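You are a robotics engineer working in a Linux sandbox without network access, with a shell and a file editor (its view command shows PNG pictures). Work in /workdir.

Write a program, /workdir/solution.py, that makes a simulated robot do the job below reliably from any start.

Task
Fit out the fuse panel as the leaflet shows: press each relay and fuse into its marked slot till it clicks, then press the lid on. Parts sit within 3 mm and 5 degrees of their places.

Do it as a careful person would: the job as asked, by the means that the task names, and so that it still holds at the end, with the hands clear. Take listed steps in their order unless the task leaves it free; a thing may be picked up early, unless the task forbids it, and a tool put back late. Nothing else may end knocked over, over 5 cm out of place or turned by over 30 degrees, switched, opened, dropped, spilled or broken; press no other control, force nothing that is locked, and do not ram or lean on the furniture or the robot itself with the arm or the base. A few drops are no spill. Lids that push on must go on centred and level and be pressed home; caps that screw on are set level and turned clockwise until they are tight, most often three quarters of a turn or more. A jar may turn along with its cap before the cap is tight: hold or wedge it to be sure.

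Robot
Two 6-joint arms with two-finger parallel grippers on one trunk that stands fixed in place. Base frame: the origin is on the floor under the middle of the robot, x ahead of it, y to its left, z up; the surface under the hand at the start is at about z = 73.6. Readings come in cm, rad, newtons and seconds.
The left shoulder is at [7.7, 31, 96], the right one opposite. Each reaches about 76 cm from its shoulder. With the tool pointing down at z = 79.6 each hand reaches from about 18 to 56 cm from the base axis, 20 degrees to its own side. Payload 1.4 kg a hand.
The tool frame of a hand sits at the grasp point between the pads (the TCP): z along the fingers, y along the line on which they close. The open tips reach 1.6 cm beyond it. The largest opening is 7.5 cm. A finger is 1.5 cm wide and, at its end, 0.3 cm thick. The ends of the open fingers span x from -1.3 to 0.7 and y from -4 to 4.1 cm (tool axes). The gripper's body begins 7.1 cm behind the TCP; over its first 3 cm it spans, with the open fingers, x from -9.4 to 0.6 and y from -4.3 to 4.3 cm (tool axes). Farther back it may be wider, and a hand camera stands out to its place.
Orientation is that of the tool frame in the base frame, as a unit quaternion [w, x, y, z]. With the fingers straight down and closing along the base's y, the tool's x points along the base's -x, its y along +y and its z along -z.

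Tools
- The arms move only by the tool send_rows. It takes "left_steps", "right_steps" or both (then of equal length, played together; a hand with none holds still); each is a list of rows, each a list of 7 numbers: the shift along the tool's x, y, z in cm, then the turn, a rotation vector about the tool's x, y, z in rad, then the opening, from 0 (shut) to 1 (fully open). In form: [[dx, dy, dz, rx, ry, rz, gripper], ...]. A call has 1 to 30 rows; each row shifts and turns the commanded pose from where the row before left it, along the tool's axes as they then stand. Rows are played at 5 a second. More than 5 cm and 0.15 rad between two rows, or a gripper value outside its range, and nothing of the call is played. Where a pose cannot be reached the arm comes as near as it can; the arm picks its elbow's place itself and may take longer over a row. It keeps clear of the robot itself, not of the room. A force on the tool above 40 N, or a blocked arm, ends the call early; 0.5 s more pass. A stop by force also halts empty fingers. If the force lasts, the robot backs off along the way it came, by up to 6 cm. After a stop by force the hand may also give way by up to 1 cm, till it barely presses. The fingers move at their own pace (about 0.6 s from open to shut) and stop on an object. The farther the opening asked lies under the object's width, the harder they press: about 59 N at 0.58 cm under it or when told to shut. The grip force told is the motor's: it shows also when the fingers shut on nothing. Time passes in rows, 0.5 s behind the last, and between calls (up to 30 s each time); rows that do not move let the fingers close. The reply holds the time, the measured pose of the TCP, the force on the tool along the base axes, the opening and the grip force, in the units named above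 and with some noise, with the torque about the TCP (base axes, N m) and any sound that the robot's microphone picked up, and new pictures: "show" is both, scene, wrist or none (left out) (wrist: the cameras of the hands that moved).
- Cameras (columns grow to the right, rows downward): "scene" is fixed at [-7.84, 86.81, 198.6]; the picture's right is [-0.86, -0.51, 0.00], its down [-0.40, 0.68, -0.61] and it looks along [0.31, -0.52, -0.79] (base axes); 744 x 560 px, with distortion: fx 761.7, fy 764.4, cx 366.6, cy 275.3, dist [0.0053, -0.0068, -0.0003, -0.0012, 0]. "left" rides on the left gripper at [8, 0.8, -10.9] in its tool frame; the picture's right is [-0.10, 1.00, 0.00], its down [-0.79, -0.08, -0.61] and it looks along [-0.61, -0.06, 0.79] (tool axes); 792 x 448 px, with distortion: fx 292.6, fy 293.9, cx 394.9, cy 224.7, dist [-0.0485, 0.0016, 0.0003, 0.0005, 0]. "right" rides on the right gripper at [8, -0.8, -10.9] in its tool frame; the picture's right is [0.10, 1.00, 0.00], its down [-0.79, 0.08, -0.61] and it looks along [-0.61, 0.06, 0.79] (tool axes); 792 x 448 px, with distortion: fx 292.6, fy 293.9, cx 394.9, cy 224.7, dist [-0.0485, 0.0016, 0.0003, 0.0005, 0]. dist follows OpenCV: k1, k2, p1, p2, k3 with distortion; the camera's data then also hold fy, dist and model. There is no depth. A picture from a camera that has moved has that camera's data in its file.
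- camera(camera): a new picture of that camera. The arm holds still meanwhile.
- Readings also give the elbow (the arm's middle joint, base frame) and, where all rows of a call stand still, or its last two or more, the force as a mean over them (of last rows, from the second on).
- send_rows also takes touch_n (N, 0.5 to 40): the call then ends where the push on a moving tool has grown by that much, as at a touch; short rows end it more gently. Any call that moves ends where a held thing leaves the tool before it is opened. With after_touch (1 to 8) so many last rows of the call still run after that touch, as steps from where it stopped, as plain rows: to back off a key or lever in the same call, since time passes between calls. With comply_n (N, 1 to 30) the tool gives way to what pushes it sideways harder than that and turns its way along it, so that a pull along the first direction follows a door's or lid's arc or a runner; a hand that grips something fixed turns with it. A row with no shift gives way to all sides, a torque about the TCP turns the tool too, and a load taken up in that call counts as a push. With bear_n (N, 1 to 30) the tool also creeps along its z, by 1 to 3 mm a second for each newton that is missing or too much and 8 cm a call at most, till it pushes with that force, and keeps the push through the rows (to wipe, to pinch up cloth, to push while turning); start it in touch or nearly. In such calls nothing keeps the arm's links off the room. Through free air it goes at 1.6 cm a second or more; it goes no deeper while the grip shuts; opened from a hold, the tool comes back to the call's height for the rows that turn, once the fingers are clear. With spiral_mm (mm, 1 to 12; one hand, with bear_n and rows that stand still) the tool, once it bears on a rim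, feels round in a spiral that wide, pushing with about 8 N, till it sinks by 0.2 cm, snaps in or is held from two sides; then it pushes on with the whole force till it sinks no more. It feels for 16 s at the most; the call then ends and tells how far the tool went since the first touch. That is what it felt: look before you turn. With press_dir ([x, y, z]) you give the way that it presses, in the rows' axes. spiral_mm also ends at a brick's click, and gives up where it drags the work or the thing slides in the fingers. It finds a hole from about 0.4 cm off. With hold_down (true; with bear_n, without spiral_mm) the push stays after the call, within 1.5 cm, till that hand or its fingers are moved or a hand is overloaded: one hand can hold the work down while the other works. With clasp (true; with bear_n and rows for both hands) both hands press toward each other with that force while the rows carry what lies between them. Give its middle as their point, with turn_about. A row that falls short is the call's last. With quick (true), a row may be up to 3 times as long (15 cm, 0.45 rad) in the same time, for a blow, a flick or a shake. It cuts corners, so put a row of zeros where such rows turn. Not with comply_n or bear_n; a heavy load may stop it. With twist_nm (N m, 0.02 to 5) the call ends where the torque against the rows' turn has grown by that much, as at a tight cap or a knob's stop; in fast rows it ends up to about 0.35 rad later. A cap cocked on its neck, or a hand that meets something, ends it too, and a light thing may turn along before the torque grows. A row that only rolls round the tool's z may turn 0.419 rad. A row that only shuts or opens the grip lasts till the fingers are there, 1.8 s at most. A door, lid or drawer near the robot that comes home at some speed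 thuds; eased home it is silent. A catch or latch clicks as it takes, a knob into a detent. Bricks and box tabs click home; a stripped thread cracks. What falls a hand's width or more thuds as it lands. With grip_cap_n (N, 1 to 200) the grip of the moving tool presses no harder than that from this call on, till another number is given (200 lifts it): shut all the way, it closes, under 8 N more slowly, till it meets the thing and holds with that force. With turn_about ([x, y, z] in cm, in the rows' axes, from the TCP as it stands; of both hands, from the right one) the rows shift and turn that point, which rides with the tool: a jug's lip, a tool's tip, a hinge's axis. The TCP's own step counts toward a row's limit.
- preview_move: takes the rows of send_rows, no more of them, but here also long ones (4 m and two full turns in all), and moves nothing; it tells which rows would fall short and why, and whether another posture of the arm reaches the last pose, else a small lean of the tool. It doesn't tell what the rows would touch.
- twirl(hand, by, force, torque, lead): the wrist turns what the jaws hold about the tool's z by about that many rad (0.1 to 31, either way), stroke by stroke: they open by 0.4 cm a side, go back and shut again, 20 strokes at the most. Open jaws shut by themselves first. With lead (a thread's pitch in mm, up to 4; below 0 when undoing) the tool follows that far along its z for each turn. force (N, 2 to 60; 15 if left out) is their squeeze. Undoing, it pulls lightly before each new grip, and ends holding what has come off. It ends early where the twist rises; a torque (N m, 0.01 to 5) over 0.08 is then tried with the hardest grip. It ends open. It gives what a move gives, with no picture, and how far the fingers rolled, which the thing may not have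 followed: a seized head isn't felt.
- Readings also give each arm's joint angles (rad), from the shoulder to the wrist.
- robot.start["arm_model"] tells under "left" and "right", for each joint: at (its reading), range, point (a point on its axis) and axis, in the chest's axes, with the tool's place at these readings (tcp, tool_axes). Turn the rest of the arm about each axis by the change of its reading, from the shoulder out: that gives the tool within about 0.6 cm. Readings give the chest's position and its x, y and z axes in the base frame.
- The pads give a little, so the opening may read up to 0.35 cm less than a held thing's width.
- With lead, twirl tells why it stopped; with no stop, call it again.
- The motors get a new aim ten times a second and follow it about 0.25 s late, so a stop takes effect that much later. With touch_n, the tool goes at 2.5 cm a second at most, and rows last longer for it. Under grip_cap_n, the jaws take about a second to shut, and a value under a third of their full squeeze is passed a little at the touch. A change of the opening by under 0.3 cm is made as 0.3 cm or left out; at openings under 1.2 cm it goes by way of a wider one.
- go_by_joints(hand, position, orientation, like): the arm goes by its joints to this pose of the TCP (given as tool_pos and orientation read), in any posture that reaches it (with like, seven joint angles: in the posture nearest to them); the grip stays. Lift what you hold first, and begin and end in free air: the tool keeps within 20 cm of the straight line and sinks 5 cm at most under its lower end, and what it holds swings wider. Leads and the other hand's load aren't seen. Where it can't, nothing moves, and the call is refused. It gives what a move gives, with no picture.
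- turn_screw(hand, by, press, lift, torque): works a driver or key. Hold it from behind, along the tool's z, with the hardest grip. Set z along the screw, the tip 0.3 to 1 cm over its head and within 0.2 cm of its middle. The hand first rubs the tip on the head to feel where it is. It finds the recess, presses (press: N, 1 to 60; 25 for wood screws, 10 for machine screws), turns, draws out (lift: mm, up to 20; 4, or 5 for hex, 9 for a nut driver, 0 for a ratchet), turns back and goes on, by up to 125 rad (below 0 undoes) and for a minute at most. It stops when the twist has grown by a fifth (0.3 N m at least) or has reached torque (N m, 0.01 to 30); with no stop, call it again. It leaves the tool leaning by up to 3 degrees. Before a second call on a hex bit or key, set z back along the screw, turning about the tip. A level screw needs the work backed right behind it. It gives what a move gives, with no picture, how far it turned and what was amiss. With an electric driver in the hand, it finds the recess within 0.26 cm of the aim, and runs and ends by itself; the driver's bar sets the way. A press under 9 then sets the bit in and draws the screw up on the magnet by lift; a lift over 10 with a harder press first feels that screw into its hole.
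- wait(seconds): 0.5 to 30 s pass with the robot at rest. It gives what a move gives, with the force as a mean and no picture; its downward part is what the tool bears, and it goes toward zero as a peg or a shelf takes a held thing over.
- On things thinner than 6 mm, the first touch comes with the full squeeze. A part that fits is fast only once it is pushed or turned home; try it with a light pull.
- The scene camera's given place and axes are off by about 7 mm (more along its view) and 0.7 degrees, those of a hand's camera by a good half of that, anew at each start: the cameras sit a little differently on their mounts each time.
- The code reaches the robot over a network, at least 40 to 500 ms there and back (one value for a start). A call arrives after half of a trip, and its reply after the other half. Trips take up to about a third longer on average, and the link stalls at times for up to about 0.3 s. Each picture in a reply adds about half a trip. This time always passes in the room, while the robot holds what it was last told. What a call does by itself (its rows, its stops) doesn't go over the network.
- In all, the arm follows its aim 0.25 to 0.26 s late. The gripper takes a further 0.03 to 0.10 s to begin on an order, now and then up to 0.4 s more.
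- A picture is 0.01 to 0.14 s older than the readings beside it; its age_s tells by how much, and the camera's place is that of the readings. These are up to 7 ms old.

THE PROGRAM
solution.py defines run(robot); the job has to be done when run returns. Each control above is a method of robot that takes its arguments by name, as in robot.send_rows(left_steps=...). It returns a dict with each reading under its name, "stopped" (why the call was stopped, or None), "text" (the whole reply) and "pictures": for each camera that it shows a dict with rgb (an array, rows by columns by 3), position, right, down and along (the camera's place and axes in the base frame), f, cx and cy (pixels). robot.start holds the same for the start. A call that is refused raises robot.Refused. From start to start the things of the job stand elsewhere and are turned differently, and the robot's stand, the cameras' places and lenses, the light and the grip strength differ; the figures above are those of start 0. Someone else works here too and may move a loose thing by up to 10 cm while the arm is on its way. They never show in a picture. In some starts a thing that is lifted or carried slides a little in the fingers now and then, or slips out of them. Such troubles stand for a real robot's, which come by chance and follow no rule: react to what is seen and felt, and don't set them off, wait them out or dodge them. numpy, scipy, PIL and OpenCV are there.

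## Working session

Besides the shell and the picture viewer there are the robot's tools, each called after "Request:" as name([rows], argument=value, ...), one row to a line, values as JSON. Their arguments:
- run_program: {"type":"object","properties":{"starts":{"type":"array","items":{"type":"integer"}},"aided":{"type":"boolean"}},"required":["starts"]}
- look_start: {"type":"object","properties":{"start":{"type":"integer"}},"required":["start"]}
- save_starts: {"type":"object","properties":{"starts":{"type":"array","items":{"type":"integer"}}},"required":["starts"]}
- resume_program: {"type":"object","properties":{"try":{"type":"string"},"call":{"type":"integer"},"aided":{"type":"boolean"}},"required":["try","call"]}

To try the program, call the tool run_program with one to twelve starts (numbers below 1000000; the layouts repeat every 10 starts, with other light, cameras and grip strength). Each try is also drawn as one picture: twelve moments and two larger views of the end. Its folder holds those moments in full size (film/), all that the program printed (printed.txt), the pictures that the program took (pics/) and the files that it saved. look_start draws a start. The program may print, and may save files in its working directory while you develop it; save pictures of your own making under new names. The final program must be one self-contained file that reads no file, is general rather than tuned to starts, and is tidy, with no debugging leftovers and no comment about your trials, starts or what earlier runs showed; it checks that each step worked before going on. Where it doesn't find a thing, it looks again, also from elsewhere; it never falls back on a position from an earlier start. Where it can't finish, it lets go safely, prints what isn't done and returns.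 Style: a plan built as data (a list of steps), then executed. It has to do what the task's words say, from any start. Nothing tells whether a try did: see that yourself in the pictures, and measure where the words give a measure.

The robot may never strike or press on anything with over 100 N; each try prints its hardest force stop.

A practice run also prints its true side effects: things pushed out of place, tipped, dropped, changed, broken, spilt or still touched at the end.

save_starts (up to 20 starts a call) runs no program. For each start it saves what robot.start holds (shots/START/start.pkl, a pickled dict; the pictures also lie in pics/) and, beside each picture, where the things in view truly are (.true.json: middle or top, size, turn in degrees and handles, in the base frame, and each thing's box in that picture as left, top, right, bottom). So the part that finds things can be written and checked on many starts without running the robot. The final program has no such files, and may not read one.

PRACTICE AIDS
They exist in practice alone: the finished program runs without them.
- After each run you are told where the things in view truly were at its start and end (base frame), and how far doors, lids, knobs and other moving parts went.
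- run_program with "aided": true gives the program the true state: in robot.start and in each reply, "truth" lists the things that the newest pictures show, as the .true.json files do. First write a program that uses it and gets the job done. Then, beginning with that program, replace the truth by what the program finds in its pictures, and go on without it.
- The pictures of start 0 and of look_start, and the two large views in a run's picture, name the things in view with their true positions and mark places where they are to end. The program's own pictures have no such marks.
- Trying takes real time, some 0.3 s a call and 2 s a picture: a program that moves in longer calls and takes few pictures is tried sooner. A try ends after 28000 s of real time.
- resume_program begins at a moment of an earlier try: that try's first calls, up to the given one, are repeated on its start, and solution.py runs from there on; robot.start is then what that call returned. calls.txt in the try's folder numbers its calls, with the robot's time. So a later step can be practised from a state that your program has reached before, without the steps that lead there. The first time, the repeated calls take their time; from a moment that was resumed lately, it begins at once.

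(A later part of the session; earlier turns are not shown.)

```bash
cd /workdir && cat src/panel.py src/ex_arm.py dev.py mont.py
```

```text
PITCH = 4.4
PANEL_HALF = np.array([6.6, 11.0])
KINDS = {
    "FAN": (150, 150, 150), "MAIN": (225, 225, 220), "PUMP": (150, 90, 55),
    "20 A": (235, 215, 50), "30 A": (65, 185, 75), "40 A": (240, 140, 45),
    "50 A": (205, 50, 40), "60 A": (50, 110, 205),
}
LEAFLET = [["FAN", "FAN", "MAIN", "PUMP", "PUMP"],
           ["60 A", "40 A", "50 A", "40 A", "60 A"],
           ["20 A", "30 A", "30 A", "50 A", "20 A"]]
LABEL_SIZE = {"FAN": (2.1, 0.78), "MAIN": (2.45, 0.7), "PUMP": (2.5, 0.62)}
FUSE_LABEL_SIZE = (2.14, 0.78)


def slot_centre(row, column):
    return np.array([(1 - row) * PITCH, (2 - column) * PITCH, 0.0])


class PanelPrint:
    """The marks on the panel's top, drawn to scale. Panel axes: x to the relay row, y to the left, z up."""

    SCALE = 40

    def __init__(self, layout):
        fine = 3 * self.SCALE
        sheet = np.full((*(2 * fine * PANEL_HALF).round().astype(int), 3), 55, np.float32)

        def area(centre, depth, width):
            low = ((PANEL_HALF - centre[:2] - [depth / 2, width / 2]) * fine).round().astype(int)
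            high = ((PANEL_HALF - centre[:2] + [depth / 2, width / 2]) * fine).round().astype(int)
            return np.s_[low[0]:high[0], low[1]:high[1]]

        exact = np.zeros(sheet.shape[:2], np.float32)
        for row, column in np.ndindex(3, 5):
            kind, centre = layout[row][column], slot_centre(row, column)
            depth, width = (3.1, 3.1) if row == 0 else (1.25, 3.25)
            exact[area(centre + [0.125, 0, 0], depth + 0.55, width + 0.7)] = 1
            sheet[area(centre, depth + 0.1, width + 0.1)] = KINDS[kind]
            sheet[area(centre, depth - 0.1, width - 0.1)] = 55
            for x in ((-0.8, 0.8) if row == 0 else (0.0,)):
                for y in (-0.8, 0.8):
                    sheet[area(centre + [x, y, 0], 0.27, 0.73 if row == 0 else 0.9)] = 5
            length, height = LABEL_SIZE.get(kind, FUSE_LABEL_SIZE)
            patch = sheet[area(centre - [2.03 if row == 0 else 1.13, 0, 0], height, length)]
            patch += 175 * self.lettering(kind, patch.shape[1::-1])[..., None]
        self.rgb = cv2.resize(sheet, None, fx=1 / 3, fy=1 / 3, interpolation=cv2.INTER_AREA)
        self.grey = self.rgb.mean(axis=2) - 55
        self.exact = cv2.resize(exact, None, fx=1 / 3, fy=1 / 3, interpolation=cv2.INTER_AREA)
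        step = 1 / self.SCALE
        self.to_panel = np.array([[0, -step, PANEL_HALF[0] - step / 2], [-step, 0, PANEL_HALF[1] - step / 2], [0, 0, 1]])

    @staticmethod
    def lettering(text, size):
        strip = np.zeros((160, 520), np.uint8)
        x = 30
        for letter in text:
            glyph = np.zeros((160, 160), np.uint8)
            cv2.putText(glyph, letter, (20, 125), cv2.FONT_HERSHEY_SIMPLEX, 4, 1, 19)
            used = np.flatnonzero(glyph.any(axis=0))
            width = {"M": 100, "A": 98, "N": 85, "U": 86, "F": 74, "P": 81, "I": 20, " ": 14}.get(letter, 69)
            if len(used):
                strip[:, x:x + width] = cv2.resize(glyph[:, used[0]:used[-1] + 1], (width, 160))
            x += width + {"F": 0, "A": 13, "M": 16, "I": 19, "U": 18, "P": 14}.get(letter, 12)
        left, top, width, height = cv2.boundingRect(strip)
        return cv2.resize(strip[top:top + height, left:left + width].astype(np.float32), size, interpolation=cv2.INTER_AREA)

    def render(self, image, lens, local, size, fine=1):
        grow = np.array([[fine, 0, (fine - 1) / 2], [0, fine, (fine - 1) / 2], [0, 0, 1]])
        warp = grow @ lens @ local[:3, [0, 1, 3]] @ self.to_panel
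        drawn = cv2.warpPerspective(image, warp, (size[0] * fine, size[1] * fine))
        return cv2.resize(drawn, tuple(size), interpolation=cv2.INTER_AREA)

    def search(self, view, local, clear, reach):
        """The pose after the turn of the camera that brings the drawn marks onto those in the picture."""
        lens = np.array([[0.5, 0, -0.25], [0, 0.5, -0.25], [0, 0, 1]]) @ view.lens
        small = cv2.resize(view.rgb, None, fx=0.5, fy=0.5, interpolation=cv2.INTER_AREA)
        size = small.shape[1::-1]
        seen = blur(small, 1.0) - blur(small, 3.0)
        seen /= np.sqrt(blur((seen ** 2).sum(axis=2), 6) + 30)[..., None]
        seen *= cv2.resize(clear, size, interpolation=cv2.INTER_AREA)[..., None]
        pad = int(reach / 2)
        seen = cv2.copyMakeBorder(seen, pad, pad, pad, pad, cv2.BORDER_CONSTANT)
        found = []
        for roll in (-0.05, 0.0, 0.05):
            for lift in (-0.8, 0.0, 0.8):
                trial = frame(rot([0, 0, roll])) @ local @ frame(None, [0, 0, lift])
                drawn = self.render(self.rgb - 55, lens, trial, size, 3)
                drawn = blur(drawn, 1.0) - blur(drawn, 3.0)
                score = cv2.matchTemplate(seen, drawn, cv2.TM_CCORR) / (np.linalg.norm(drawn) + 1)
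                _, best, _, where = cv2.minMaxLoc(score)
                x, y = (np.array(where) - pad) / lens[0, 0] * trial[2, 3]
                found.append((best, frame(None, [x, y, 0]) @ trial))
        return [pose for _, pose in sorted(found, key=lambda item: -item[0])]

    def align(self, view, local, clear, stages=((2, 1.6, 8), (2, 0.8, 5), (1, 0.8, 4))):
        """Refines the panel's pose in the camera's frame; also gives the share of marks that match and their information."""
        share, information = 0.0, np.zeros((6, 6))
        for shrink, sigma, rounds in stages:
            corners = view.pixels(apply(local, [[x * 7.4, y * 11.8, 0] for x in (-1, 1) for y in (-1, 1)]))
            low = np.clip(corners.min(axis=0) - 10, 0, view.size).astype(int)
            size = (np.clip(corners.max(axis=0) + 10, 0, view.size).astype(int) - low) // shrink
            if size.min() < 12:
                return local, 0.0, information
            window = np.s_[low[1]:low[1] + size[1] * shrink, low[0]:low[0] + size[0] * shrink]
            shift = -(low + (shrink - 1) / 2) / shrink
            lens = np.array([[1 / shrink, 0, shift[0]], [0, 1 / shrink, shift[1]], [0, 0, 1]]) @ view.lens
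            grey = cv2.resize(view.grey[window], tuple(size), interpolation=cv2.INTER_AREA)
            free = cv2.resize(clear[window], tuple(size), interpolation=cv2.INTER_AREA) > 0.9
            for _ in range(rounds):
                mask = cv2.erode(self.render(np.ones_like(self.grey), lens, local, size), np.ones((3, 3))) * free

                def detail(image):
                    return blur(image * mask, sigma) / (blur(mask, sigma) + 1e-3) - blur(image * mask, 3.5 * sigma) / (blur(mask, 3.5 * sigma) + 1e-3)

                def around(image):
                    return cv2.blur(cv2.blur(image * mask, (13, 13)), (13, 13))

                seen = detail(grey)
                drawn = detail(blur(self.render(self.grey, lens, local, size, 2 + shrink), 0.7 / shrink))
                both, own, other = around(seen * drawn), around(drawn ** 2) + 2, around(seen ** 2) + 2
                gain = np.clip(both / own, 0.25, 2)
                match = np.clip(both / np.sqrt(own * other), 0, 1)
                slope_y, slope_x = np.gradient((seen + gain * drawn) / 2)
                weight = mask * (match ** 2 + 0.02) / (other * (1.05 - match ** 2))
                if shrink == 1:
                    weight *= 0.1 + self.render(self.exact, lens, local, size)
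                v, u = np.nonzero((cv2.erode(mask, np.ones((3, 3))) > 0.9) & (cv2.dilate(np.abs(drawn), np.ones((3, 3))) > 2))
                if len(u) < 150:
                    return local, 0.0, information
                flat = np.column_stack([u, v, np.ones(len(u))]) @ np.linalg.inv(lens @ local[:3, [0, 1, 3]]).T
                points = flat / flat[:, 2:] * [1, 1, 0]
                gx, gy = slope_x[v, u], slope_y[v, u]
                pull = np.column_stack([gx * lens[0, 0], gy * lens[1, 1], gx * (lens[0, 2] - u) + gy * (lens[1, 2] - v)])
                pull = pull * flat[:, 2:] @ local[:3, :3]
                jacobian = np.hstack([pull, np.cross(points, pull)])
                weighted = jacobian.T * weight[v, u] / (12 * sigma ** 2)
                information = weighted @ jacobian
                step = np.linalg.solve(information + np.diag([2, 2, 2, 400, 400, 400]), weighted @ (gain * drawn - seen)[v, u])
                local = nudge(local, step)
                share = float(np.average(match[v, u], weights=drawn[v, u] ** 2))
                if np.abs(step * [1, 1, 1, 8, 8, 8]).max() < 0.004 * shrink ** 2:
                    break
        return local, share, information

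import pickle, time, os
np.set_printoptions(precision=2, suppress=True, linewidth=200)
D = np.radians
LOGF = open('log.txt', 'w')
def log(*a): print(*a, file=LOGF, flush=True)
GAINS = np.array([80, 80, 80, 10, 10, 10.])
BAND = np.array([3, 9, 6, 6, 4, 8])*1e-3
REC = []
class Arm:
    def __init__(s, robot, name, off, mount):
        s.robot, s.name = robot, name
        d = robot.start
        d0 = pickle.load(open('/workdir/shots/0/start.pkl', 'rb'))
        s.kin = Kinematics(d0['arm_model'][name], frame(np.array(d0['chest axes']).T, d0['chest position']))
        s.m0 = inverse(s.kin.home) @ View(d0['pictures'][name]).pose
        s.off = D(off); s.mount = nudge(s.m0, np.r_[mount[:3], D(mount[3:])])
        s.take(d); s.qc = s.q.copy(); s.grip = min(1, d[name+'_width']/7.5); s.n = 0
    def take(s, r):
        s.r = r
        q = np.array(r[s.name+'_joint angles'])[s.kin.keep]
        s.q = q + np.linalg.pinv(s.kin.jacobian(q)[:3]) @ (r[s.name+'_tool_pos']-s.kin.forward(q)[:3, 3])
        s.pose = s.kin.forward(s.q+s.off)
        s.F = np.array(r.get(s.name+'_mean force', r[s.name+'_wrist_force']))
    def ik(s, P): return s.kin.solve(P)[0]-s.off
    def rows(s, qs, **kw):
        for i in range(0, len(qs), 30):
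            rows = []
            for q in qs[i:i+30]:
                d = inverse(s.kin.forward(s.qc)) @ s.kin.forward(q)
                rows.append([*map(float, d[:3, 3].round(5)), *map(float, rotvec(d[:3, :3]).round(6)), float(s.grip)])
                s.qc = q
            r = s.robot.send_rows(**{s.name+'_steps': rows}, **kw)
            s.take(r); REC.append((s.name, s.q, s.qc, r))
            extra = [l for l in r['text'].split('\n') if not l.startswith(('left_', 'right_', 'chest', 'clock', 'left joints', 'right joints'))]
            if r['stopped'] or extra: log('  !!', len(REC), r['stopped'], extra)
            if r['stopped']: s.qc = s.q.copy(); break
        return r
    def to(s, b, step=0.07, still=1, **kw):
        a = s.qc; n = int(np.abs(a-b).max()/step)+1
        return s.rows([a+(b-a)*t for t in np.linspace(0, 1, n+1)[1:]]+[b]*still, **kw)
    def go(s, P, **kw):
        m = s.kin.margin(P); assert m[0] > .03 and m[1] > .1, m
        return s.to(s.ik(P), **kw)
    def line(s, P, step=0.8, **kw):
        A = s.kin.forward(s.qc+s.off)
        d = P[:3,3]-A[:3,3]; w = rotvec(P[:3,:3]@A[:3,:3].T)
        n = int(max(np.linalg.norm(d)/step, np.linalg.norm(w)/0.08))+1
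        return s.rows([s.ik(frame(rot(w*t)@A[:3,:3], A[:3,3]+d*t)) for t in np.linspace(0,1,n+1)[1:]], **kw)
    def settle(s, P, tol=.06, tries=6, verbose=False):
        g = s.ik(P); e = []
        for i in range(tries):
            if np.linalg.norm((s.pose[:3,3]-P[:3,3])*[1,1,.4]) < tol: break
            k = np.clip((g-s.q)/.002, -1, 1)
            s.to(g+BAND*k+(1-abs(k))*np.clip(s.qc-s.q, -BAND*.6, BAND*.6), step=.01, still=0)
            e.append(s.pose[:3,3]-P[:3,3])
        if verbose: log('   settle', *e)
    def push(s, P, F, step=.01, **kw):
        q = s.ik(P)
        return s.to(q+s.kin.jacobian(q)[:3].T@np.array(F)/100/GAINS, step=step, **kw)
    def opening(s, w, **kw):
        s.grip = w/7.5
        return s.rows([s.qc], **kw)
    def look(s): return s.rows([s.qc], show='wrist')
    def near(s, name):
        t = min((t for t in s.r['truth'] if t['name'] == name), key=lambda t: np.linalg.norm(t['centre']-s.pose[:3,3]))
        return np.r_[t['centre'], t['yaw'], t['tilt']]
def up(P, z): return frame(None, (0, 0, z)) @ P
def arms(robot):
    return (Arm(robot, 'left', [-.5, -.1, .4, .45, .4, .4], [-.22, -.26, .09, .2, .2, .2]), Arm(robot, 'right', [.4, .2, -.2, -.1, .7, 1.1], [.11, -.21, .55, .1, 0, .1]))
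G = frame(rot([0, 0, .1065]), [50.62, 8.12, 77.51])
import json,pickle,sys
exec(open('/workdir/src/kin.py').read()); exec(open('/workdir/src/cam.py').read())
np.set_printoptions(precision=3,suppress=True,linewidth=170)
def load(p):
    d=json.load(open(p+'.json')); d['rgb']=cv2.imread(p+'.png')[...,::-1]; return View(d)
exec(open('/workdir/src/panel.py').read())
def rpose(r,h):
    w,x,y,z=r[h+'_orientation']; return frame(Rotation.from_quat([x,y,z,w]).as_matrix(),r[h+'_tool_pos'])
import sys,cv2,numpy as np
out,cols,sc=sys.argv[1],int(sys.argv[2]),float(sys.argv[3])
ims=[]
for f in sys.argv[4:]:
    flip=f.endswith('@'); f=f.rstrip('@'); crop=None
    if ':' in f: f,c=f.split(':'); crop=list(map(int,c.split(',')))
    im=cv2.imread(f)
    if crop: im=im[crop[1]:crop[3],crop[0]:crop[2]]
    if flip: im=im[::-1,::-1].copy()
    im=cv2.resize(im,None,fx=sc,fy=sc,interpolation=cv2.INTER_CUBIC if sc>1 else cv2.INTER_AREA)
    cv2.putText(im,f.split('/')[-1][:-4],(3,12),0,0.4,(0,255,255),1)
    ims.append(im)
h=max(i.shape[0] for i in ims);w=max(i.shape[1] for i in ims)
rows=(len(ims)+cols-1)//cols
M=np.zeros((rows*h,cols*w,3),np.uint8)
for k,i in enumerate(ims): M[k//cols*h:k//cols*h+i.shape[0],k%cols*w:k%cols*w+i.shape[1]]=i
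cv2.imwrite(out,M)
```

```bash
cd /workdir && cat t2.py t3.py src/ex5.py
```

```text
from dev import *
from scipy.optimize import least_squares
out=pickle.load(open('v/fits.pkl','rb'))
for s in out:
  d=pickle.load(open(f'shots/{s}/start.pkl','rb'))
  K={h:Kinematics(d['arm_model'][h],frame(np.array(d['chest axes']).T,d['chest position'])) for h in('left','right')}
  obs=[o for o in out[s] if o[0]=='pose' and o[7]>.7]
  M={}
  for h in K:
    ms=[inverse(o[3])@o[5] for o in obs if o[1]==h]
    M[h]=frame(Rotation.from_matrix([m[:3,:3] for m in ms]).mean().as_matrix(),np.mean([m[:3,3] for m in ms],0))
    print(h,M[h][:3,3],np.std([m[:3,3] for m in ms],0),'fk',np.std([K[h].forward(o[2][K[h].keep])[:3,3]-o[3][:3,3] for o in obs if o[1]==h],0))
    W=[o[5]@o[6] for o in obs if o[1]==h]
    print('  raw',np.mean([w[:3,3] for w in W],0),np.std([w[:3,3] for w in W],0),np.degrees(np.mean([rotvec(w[:3,:3]) for w in W],0)),np.degrees(np.std([rotvec(w[:3,:3]) for w in W],0)))
  def grav(k,q):
    T,p=k.chain(q); J=k.jacobian(q); ax=J[3:].T
    ms=[(1,1.2,(p[1]+p[2])/2),(2,1.0,(p[2]+p[3])/2),(3,.45,p[4]),(4,.4,p[5]),(5,.6,apply(T,[-4,0,-9]))]
    return np.array([sum(m*np.cross(c-p[j],[0,0,-.0981])@ax[j] for i,m,c in ms if i>=j) for j in range(6)])
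  pre=[]
  for o in obs:
    k=K[o[1]]; q=k.solve(o[5]@inverse(M[o[1]]))[0]; pre.append((q,grav(k,q),np.sign(k.solve(o[4])[0]-q)))
  for name,sg,sb,ss in (('off',1e-7,1e-7,1e-7),('+flex',.005,1e-7,1e-7),('+back',.005,.005,1e-7),('+scale',.005,.005,.02)):
    sig=np.r_[[.03]*6,[.4]*3,[.01]*3,[sg]*6,[sb]*6]
    def res(p,raw=False):
        G=frame(rot([0,0,p[3]]),p[:3]); R=[]
        for o,(q,g,b) in zip(obs,pre):
            a=p[5:29] if o[1]=='left' else p[29:]; a=a*sig
            bb=np.tanh(g/.1); bb[0]=b[0]; bb[5]=b[5]
            C=K[o[1]].forward(q+a[:6]+a[12:18]*g+a[18:]*bb)@nudge(M[o[1]],a[6:12])
            L=o[6].copy(); L[:3,3]*=1+p[4]*ss
            E=inverse(G)@C@L
            R.append(np.r_[E[:3,3],np.degrees(rotvec(E[:3,:3]))])
        R=np.array(R)
        return R if raw else np.r_[(R/[.05,.05,.05,.1,.1,.1]).ravel(),p[4:]]
    r=least_squares(res,np.r_[50,8,78,.1,np.zeros(49)])
    print(name,r.x[:4],r.x[4]*ss,res(r.x,True).std(0))
    if name=='+back':
      for a in (r.x[5:29]*sig,r.x[29:]*sig): print('    ',np.degrees(a[:6]).round(1),a[6:9].round(2),np.degrees(a[9:12]).round(1),(a[12:18]*1e3).round(1),(a[18:]*1e3).round(1))
from dev import *
import re
from scipy.optimize import least_squares
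d=pickle.load(open('shots/0/start.pkl','rb'))
K={h:Kinematics(d['arm_model'][h],frame(np.array(d['chest axes']).T,d['chest position'])) for h in('left','right')}
REC,out=pickle.load(open('runs/009_start0/log.pkl','rb'))
bad=[];good=[];why={}
for h,qs,r in out:
    m=re.search(r'\(row (\d+): ([^;]*);',r['text'])
    if m:
        i=int(m[1]); why[m[2]]=why.get(m[2],0)+1
        if 'body' in m[2]: bad.append((h,qs[i])); good.append((h,qs[i-1]))
    else: good.append((h,qs[-1]))
print(why,len(good))
def pts(h,q):
    T,p=K[h].chain(q); ax=K[h].jacobian(q)[3:].T
    w=apply(T,K[h].wrist)
    return np.array([T[:3,3],apply(T,[8,0,-10.9]),*apply(T,[[-8.4,3.3,-7],[-8.4,-3.3,-7],[-.4,4,-7],[-.4,-4,-7]]),w,w+(p[4]-w)*1.5,p[3],(p[3]+p[2])/2])
names='tcp cam b1 b2 b3 b4 wrist m5 j4 fore'.split()
B=np.array([pts(*x) for x in bad]);Gd=np.array([pts(*x) for x in good])
def clear(P,p):
    r=np.array([1.6,p[4],1.5,1.5,1.5,1.5,p[5],p[6],p[7],2.5])
    e=np.abs(P-[0,0,(p[2]+p[3])/2])-[p[0],p[1],(p[3]-p[2])/2]
    box=np.linalg.norm(np.maximum(e,0),axis=-1)+np.minimum(e.max(-1),0)
    cyl=np.linalg.norm(np.stack([P[...,0]-6,np.abs(P[...,1])-30,P[...,2]-np.clip(P[...,2],88,97)],-1),axis=-1)-p[8]
    pole=np.hypot(P[...,0]-p[10],P[...,1])-p[9]
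    return np.stack([box,cyl,pole],-1)-r[:,None]
p0=np.array([15,40,82,88,2,3,3,3,4.5,4,-3.])
f=lambda p:np.r_[np.maximum(clear(B,p).min((1,2))+.1,0),np.minimum(clear(Gd,p).min((1,2))+.1,0),(p-p0)*.03]
s=least_squares(f,p0,loss='soft_l1',f_scale=.3); print(s.x)
c=clear(B,s.x); print(np.sort(c.min((1,2))).round(1)); print(np.sort(clear(Gd,s.x).min((1,2)))[:15].round(1))
import collections
print(collections.Counter((names[i//3],i%3) for i in c.reshape(len(c),-1).argmin(1).tolist()))
def run(robot):
    L, R = arms(robot)
    L.grip = 0
    F = 'maxi fuse'
    rng = np.random.default_rng(0)
    slot = G @ frame(None, slot_centre(1, 0)+[0.1, -.28, .14])
    hs = []
    def tip():
        t = L.near(F); return frame(rot([0, 0, D(t[3]-90)]), t[:3]-[0, 0, 1.65])
    hold = inverse(L.pose) @ tip()
    hold[:3,3] = [1.6,-.41,3.86]
    hold = hold @ frame(None, (.1,.04,.08))
    S = slot @ inverse(hold)
    L.line(up(S, 2))
    def st(tag): log(len(REC), tag, (inverse(slot)@L.pose@hold)[:3,3], 'true', (inverse(slot)@tip())[:3,3], L.near(F)[3:], 'F', L.F, L.r['clock'])
    def at(dx, dy, dz=0): return slot @ frame(None, (dx, dy, dz)) @ inverse(hold)
    def cmd(P, f):
        q = L.ik(P); return q+L.kin.jacobian(q)[:3].T@(slot[:3,:3]@f)/100/GAINS
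    L.line(at(-1.8, 0, .8))
    for N in (2, 4):
        L.push(at(-1.8, 0), [0, 0, -N], still=2); st('blank')
        for f in (0, .7, 1.4):
            for sg in (1, -1):
                b = cmd(at(-1.8+.3*sg, 0), [f*sg, 0, -N]); a = L.qc
                L.rows([a+(b-a)*t for t in (.33, .67, 1)]); st(f'  N{N} f{f*sg}')
    L.line(up(L.pose, 1))
    offs = rng.uniform(-.25, .25, (5, 2))
    for N, f in ((2, .5), (3.5, 1.2)):
      for dx, dy in offs:
        L.line(at(dx, dy-.3, .8)); L.push(at(dx, dy-.3), [0, 0, -N], still=0, step=.015)
        qs = []; a = L.qc
        for k in range(10):
            sg = (-1)**k*(k < 9)
            b = cmd(at(dx+.35*sg, dy+(-.3+.7*k/8)*(k < 9)), [f*sg, 0, -N])
            qs += [a+(b-a)*t for t in (.33, .67, 1)]; a = b
        L.rows(qs); st(f'raster {N} {dx:.2f} {dy:.2f}')
        L.line(up(L.pose, 1.5))
    for dx, dy in offs[:4]:
        L.line(at(dx, dy, .8)); L.to(L.qc+L.ik(at(dx, dy, .1))-L.q)
        down = L.pose[:3,:3].T @ -UP
        L.rows([L.qc]*3, bear_n=8, spiral_mm=5, press_dir=[float(x) for x in down]); st(f'spiral {dx:.2f} {dy:.2f}')
        L.qc = L.q.copy()
        L.line(up(L.pose, 2.5)); st('  up'); L.qc = L.q.copy()
    pickle.dump((REC, hold), open('log.pkl', 'wb'))
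```

```bash
cd /workdir && python3 mont.py v/m.png 3 0.85 shots/{0,1,2,3,4,5}/pics/*scene.png && ls shots/0/pics && cat shots/1/pics/*scene.true.json | head -c 1800 && cat src/ex7.py src/ex6.py
```

```text
000_left.json
000_left.png
000_left.true.json
000_right.json
000_right.png
000_right.true.json
000_scene.json
000_scene.png
000_scene.true.json
{"time_s": 0.0, "things": [{"name": "relay", "centre": [41.9, -23.2, 76.4], "size": [2.8, 2.8, 3.8], "yaw": 117.0, "tilt": 90, "foot_top_z": [75.0, 77.8], "box": [385, 257, 406, 279]}, {"name": "relay", "centre": [34.1, -53.5, 76.4], "size": [2.8, 2.8, 3.8], "yaw": 109.0, "tilt": 90, "foot_top_z": [75.0, 77.8], "box": [334, 156, 353, 175]}, {"name": "relay", "centre": [9.1, -54.3, 76.4], "size": [2.8, 2.8, 3.8], "yaw": 167.0, "tilt": 90, "foot_top_z": [75.0, 77.8], "box": [414, 118, 431, 130]}, {"name": "relay", "centre": [36.1, -30.8, 76.4], "size": [2.8, 2.8, 3.8], "yaw": -131.0, "tilt": 90, "foot_top_z": [75.0, 77.8], "box": [389, 223, 402, 243]}, {"name": "relay", "centre": [33.9, -45.2, 76.4], "size": [2.8, 2.8, 3.8], "yaw": -164.0, "tilt": 90, "foot_top_z": [75.0, 77.8], "box": [355, 178, 373, 199]}, {"name": "maxi fuse", "centre": [66.8, -0.4, 75.4], "size": [2.9, 0.9, 3.3], "yaw": -131.0, "tilt": 90, "foot_top_z": [75.0, 75.8], "box": [354, 416, 374, 433]}, {"name": "maxi fuse", "centre": [66.3, -45.6, 75.4], "size": [2.9, 0.9, 3.3], "yaw": -47.0, "tilt": 90, "foot_top_z": [75.0, 75.8], "box": [237, 250, 253, 265]}, {"name": "maxi fuse", "centre": [90.4, -4.1, 75.4], "size": [2.9, 0.9, 3.3], "yaw": 13.0, "tilt": 90, "foot_top_z": [75.0, 75.8], "box": [229, 474, 253, 498]}, {"name": "maxi fuse", "centre": [83.6, -34.4, 75.4], "size": [2.9, 0.9, 3.3], "yaw": 57.0, "tilt": 90, "foot_top_z": [75.0, 75.8], "box": [187, 331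, 205, 346]}, {"name": "maxi fuse", "centre": [77.6, -30.6, 75.4], "size": [2.9, 0.9, 3.3], "yaw": -31.0, "tilt": 90, "foot_top_z": [75.0, 75.8], "box": [224, 327, 239, 344]}, {"name": "maxi fuse", "centre": [55.4, -14.6, 75.4], "size": [2.9, 0.9, 3.3], "yaw": -114.0, "tilt": 90, "foot_top_z": [75.0, 75.8], "box": [359, 325, 378, 342]}, {"name": "madef run(robot):
    L, R = arms(robot)
    def st(tag, A, n): log(len(REC), tag, A.pose[:3,3], A.near(n), 'F', A.F, 'w', A.r[A.name+'_width'])
    def grasp(p, yaw, lean, c=(0, 0, .9)):
        A = tool_axes(D(yaw), D(lean)); return frame(A, np.array(p)-A@c)
    N = 'relay'
    P = grasp(np.array([34, -34.1, 75])-heading(D(79))*.8, -101, -37)
    R.go(up(P, 12)); R.grip = 5/7.5; R.line(up(P, 3.5)); R.look()
    t = R.near(N); P = grasp(t[:3]-heading(D(t[3]))*.8, t[3]-180, -37)
    R.line(up(P, 7)); R.look(); R.line(up(P, 2.5)); R.look(); R.line(P); R.settle(P, tol=.15, tries=2); R.look(); R.opening(0, show='wrist'); st('shut', R, N)
    R.line(up(P, 7)); P = grasp((36, -42, 73.6+2.7), -65, 53)
    R.go(up(P, 5)); R.look(); st('turned', R, N); R.line(up(P, .8)); R.push(P, [0, 0, -1.], still=2); st('stood', R, N)
    R.opening(3.4); R.opening(5.5); R.line(up(P, 7)); R.look(); st('left', R, N)
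    t = R.near(N); P = grasp(t[:3]+[0, 0, .8], 25, 40)
    R.go(up(P, 7)); R.look(); R.line(up(P, 2.5)); R.look(); R.line(P); R.look(); R.opening(0, show='wrist'); st('shut', R, N); R.opening(7.5); R.line(up(P, 8)); st('left', R, N)
    P = grasp(np.array([46.3, -22.8, 74.6])+heading(D(-84))*7.5, 96, 0)
    R.go(up(P, 6)); R.look(); R.line(P); R.opening(0); log(R.r['right_width']); R.line(up(P, 4), show='both'); R.to(R.qc, still=3); log(R.pose[:3,3]-P[:3,3], R.F)
    R.line(P); R.opening(7.5); R.line(up(P, 8))
    rng = np.random.default_rng(0); out = []
    t0 = time.time()
    for A, y in ((R, -30), (L, 30)):
      A.go(frame(tool_axes(0, D(20)), (42, y, 92)))
      n = 0
      while n < 150:
        P = frame(tool_axes(rng.uniform(-3, 3), D(rng.uniform(-40, 58))), (rng.uniform(0, 40), np.sign(y)*rng.uniform(-10, 60), rng.uniform(75, 90)))
        m = A.kin.margin(P)
        if m[0] < .05 or m[1] < 1: continue
        n += 1
        b = A.kin.solve(P)[0]; qs = [A.qc+(b-A.qc)*t for t in np.linspace(0, 1, 31)]
        Ps = [A.kin.forward(q) for q in qs]; rows = []
        for a, c in zip(Ps, Ps[1:]):
            d = inverse(a)@c; rows.append([*map(float, d[:3, 3]), *map(float, rotvec(d[:3, :3])), 1.])
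        r = robot.preview_move(**{A.name+'_steps': rows}); out.append((A.name, qs, r))
        if len(out) < 5: log({k: v for k, v in r.items() if k != 'truth'})
        if time.time()-t0 > 500: break
    log(time.time()-t0)
    pickle.dump((REC, out), open('log.pkl', 'wb'))
def run(robot):
    L, R = arms(robot)
    def st(tag, A, n): log(len(REC), tag, A.pose[:3,3], A.near(n), 'F', A.F, 'w', A.r[A.name+'_width'])
    def grasp(p, yaw, lean, c=(0, 0, .9)):
        A = tool_axes(D(yaw), D(lean)); return frame(A, np.array(p)-A@c)
    N = 'fuse panel lid'
    P = grasp((71.6, -31.2, 79.9), -38, 54)
    R.go(frame(tool_axes(D(-10), D(20)), (55, -28, 90))); R.look()
    R.go(up(P, 5)); R.look(); R.line(up(P, .3)); R.settle(P, tol=.15, tries=3); R.look(); st('at', R, N)
    R.opening(0, show='wrist'); st('shut', R, N)
    t = R.near(N); hold = inverse(R.pose) @ frame(rot([0, 0, D(t[3]-90)]), t[:3]-[0, 0, 3.5])
    R.line(up(P, 9)); R.look(); st('up', R, N)
    G2 = frame(rot([0, 0, .1065]), [50.73, 7.85, 77.6])
    S = G2 @ inverse(hold)
    def sl(tag):
        t = R.near(N); log(len(REC), tag, (inverse(G2)@R.pose@hold)[:3,3], 'true', apply(inverse(G2), t[:3]-[0,0,3.5]), t[3:], R.F)
    R.go(up(S, 5)); R.look(); sl('over')
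    L.go(frame(tool_axes(D(-50), D(40)), (39, 25, 83))); L.look()
    R.line(up(S, 1.5)); sl('hover')
    t = R.near(N); hold[:3,3] = apply(inverse(R.pose), t[:3]-[0, 0, 3.5]); S = G2 @ inverse(hold)
    R.settle(up(S, .6), tol=.1, tries=4); sl('hover'); L.look()
    R.push(S, [0, 0, -1], still=2); sl('touch'); L.look()
    def cmd(P, f):
        q = R.ik(P); return q+R.kin.jacobian(q)[:3].T@(G2[:3,:3]@f)/100/GAINS
    for rep in range(2):
        qs = []
        for k in range(30):
            a = k*1.05; r = np.sin(np.pi*k/29); u = np.array([np.cos(a), np.sin(a), 0])*r
            qs.append(cmd(G2@frame(None, u*.4)@inverse(hold), u*1.0+[0, 0, -2]))
        R.rows(qs); sl('stir')
    for f in (4, 8, 12, 16, 20, 24, 28):
        Q = S.copy(); Q[:3,3] = R.pose[:3,3]
        r = R.push(Q, [0, 0, -f], still=2, step=.02); sl(f'push{f}')
        if 'heard' in r['text']: break
    L.look()
    for f in (12, 6, 2, 1):
        Q = S.copy(); Q[:3,3] = R.pose[:3,3]; R.push(Q, [0, 0, -f], still=0, step=.04); sl('ease')
    R.opening(7.5); R.line(up(R.pose, 6)); R.look(); L.look(); sl('off')
    N = 'relay'
    P = grasp(np.array([34, -34.1, 75])-heading(D(79))*.8, -101, -37)
    R.go(up(P, 12)); R.grip = 5/7.5; R.line(up(P, 7)); R.look(); R.line(up(P, 2.5)); R.look(); R.line(P); R.settle(P, tol=.15, tries=2); R.look(); R.opening(0, show='wrist'); st('shut', R, N)
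    R.line(up(P, 7)); P = grasp((32, -30, 73.6+2.7), -45, 53)
    R.go(up(P, 5)); R.look(); st('turned', R, N); R.line(up(P, .8)); R.push(P, [0, 0, -1.5], still=2); st('stood', R, N)
    R.opening(3.4); R.opening(5.5); R.line(up(P, 7)); R.look(); st('left', R, N)
    t = R.near(N); P = grasp(t[:3]+[0, 0, .8], 45, 40)
    R.go(up(P, 7)); R.look(); R.line(up(P, 2.5)); R.look(); R.line(P); R.look(); R.opening(0, show='wrist'); st('shut', R, N); R.opening(7.5); R.line(up(P, 8)); st('left', R, N)
    P = grasp(np.array([46.3, -22.8, 74.6])+heading(D(-84))*7.5, 96, 0)
    R.go(up(P, 6)); R.look(); R.line(P); R.opening(0); log(R.r['right_width']); R.line(up(P, 4), show='both'); R.to(R.qc, still=3); log(R.pose[:3,3]-P[:3,3], R.F)
    R.line(P); R.opening(7.5); R.line(up(P, 8))
    N = 'maxi fuse'
    P = grasp((62.8, 28.7, 74.5), 0, 42, (.7, 0, 1.6)); L.grip = 0
    L.line(up(L.pose, 6)); L.go(up(P, 8)); L.line(up(P, 1)); L.push(P, [0, 0, -3], still=2, show='wrist'); st('on', L, N)
    for k in range(1, 4):
        L.push(frame(None, (-2*k, 0, 0))@P, [-1, 0, -3], step=.02); st('drag', L, N)
    L.look(); L.line(up(L.pose, 5))
    pickle.dump((REC, hold), open('log.pkl', 'wb'))
```

View /workdir/v/m.png

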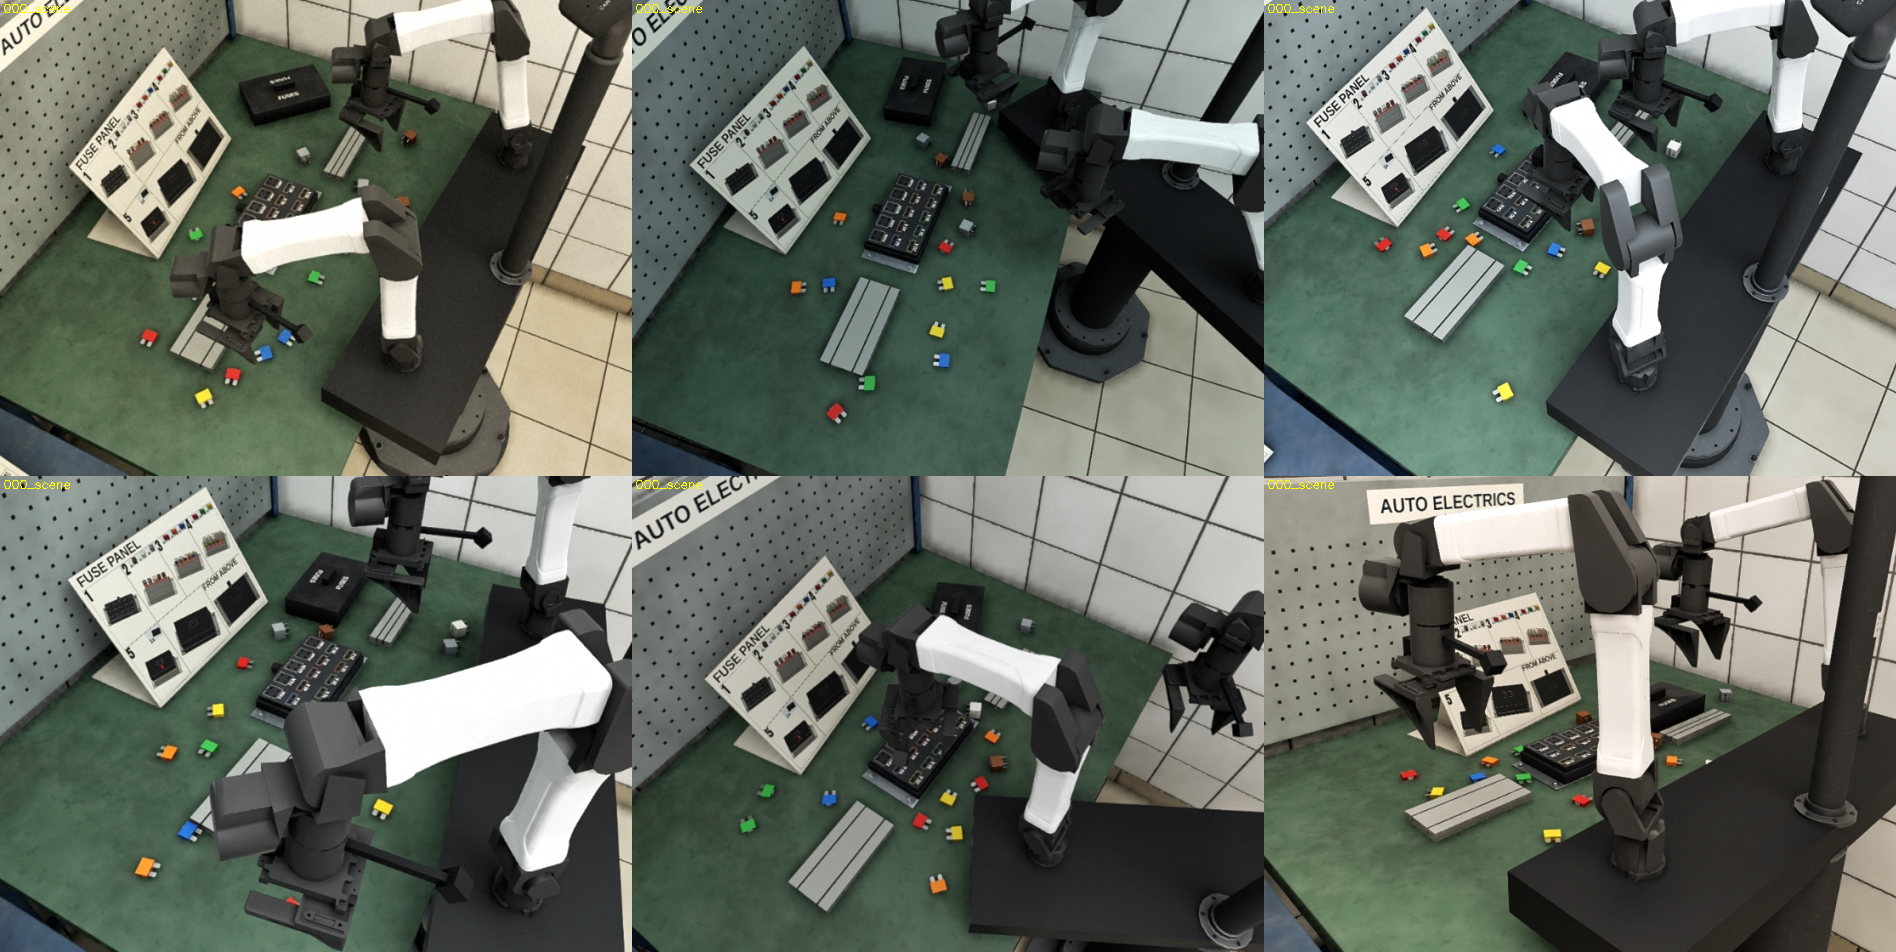

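```bash
cd /workdir && python3 mont.py v/m.png 4 0.6 shots/{1,3,4,5,8,12}/pics/*{left,right}.png; ls runs/009_start0/pics/*.png | wc -l; python3 mont.py v/m2.png 3 0.8 $(ls runs/009_start0/pics/*right.png | head -10 | tail -9)
```

```text
17
```

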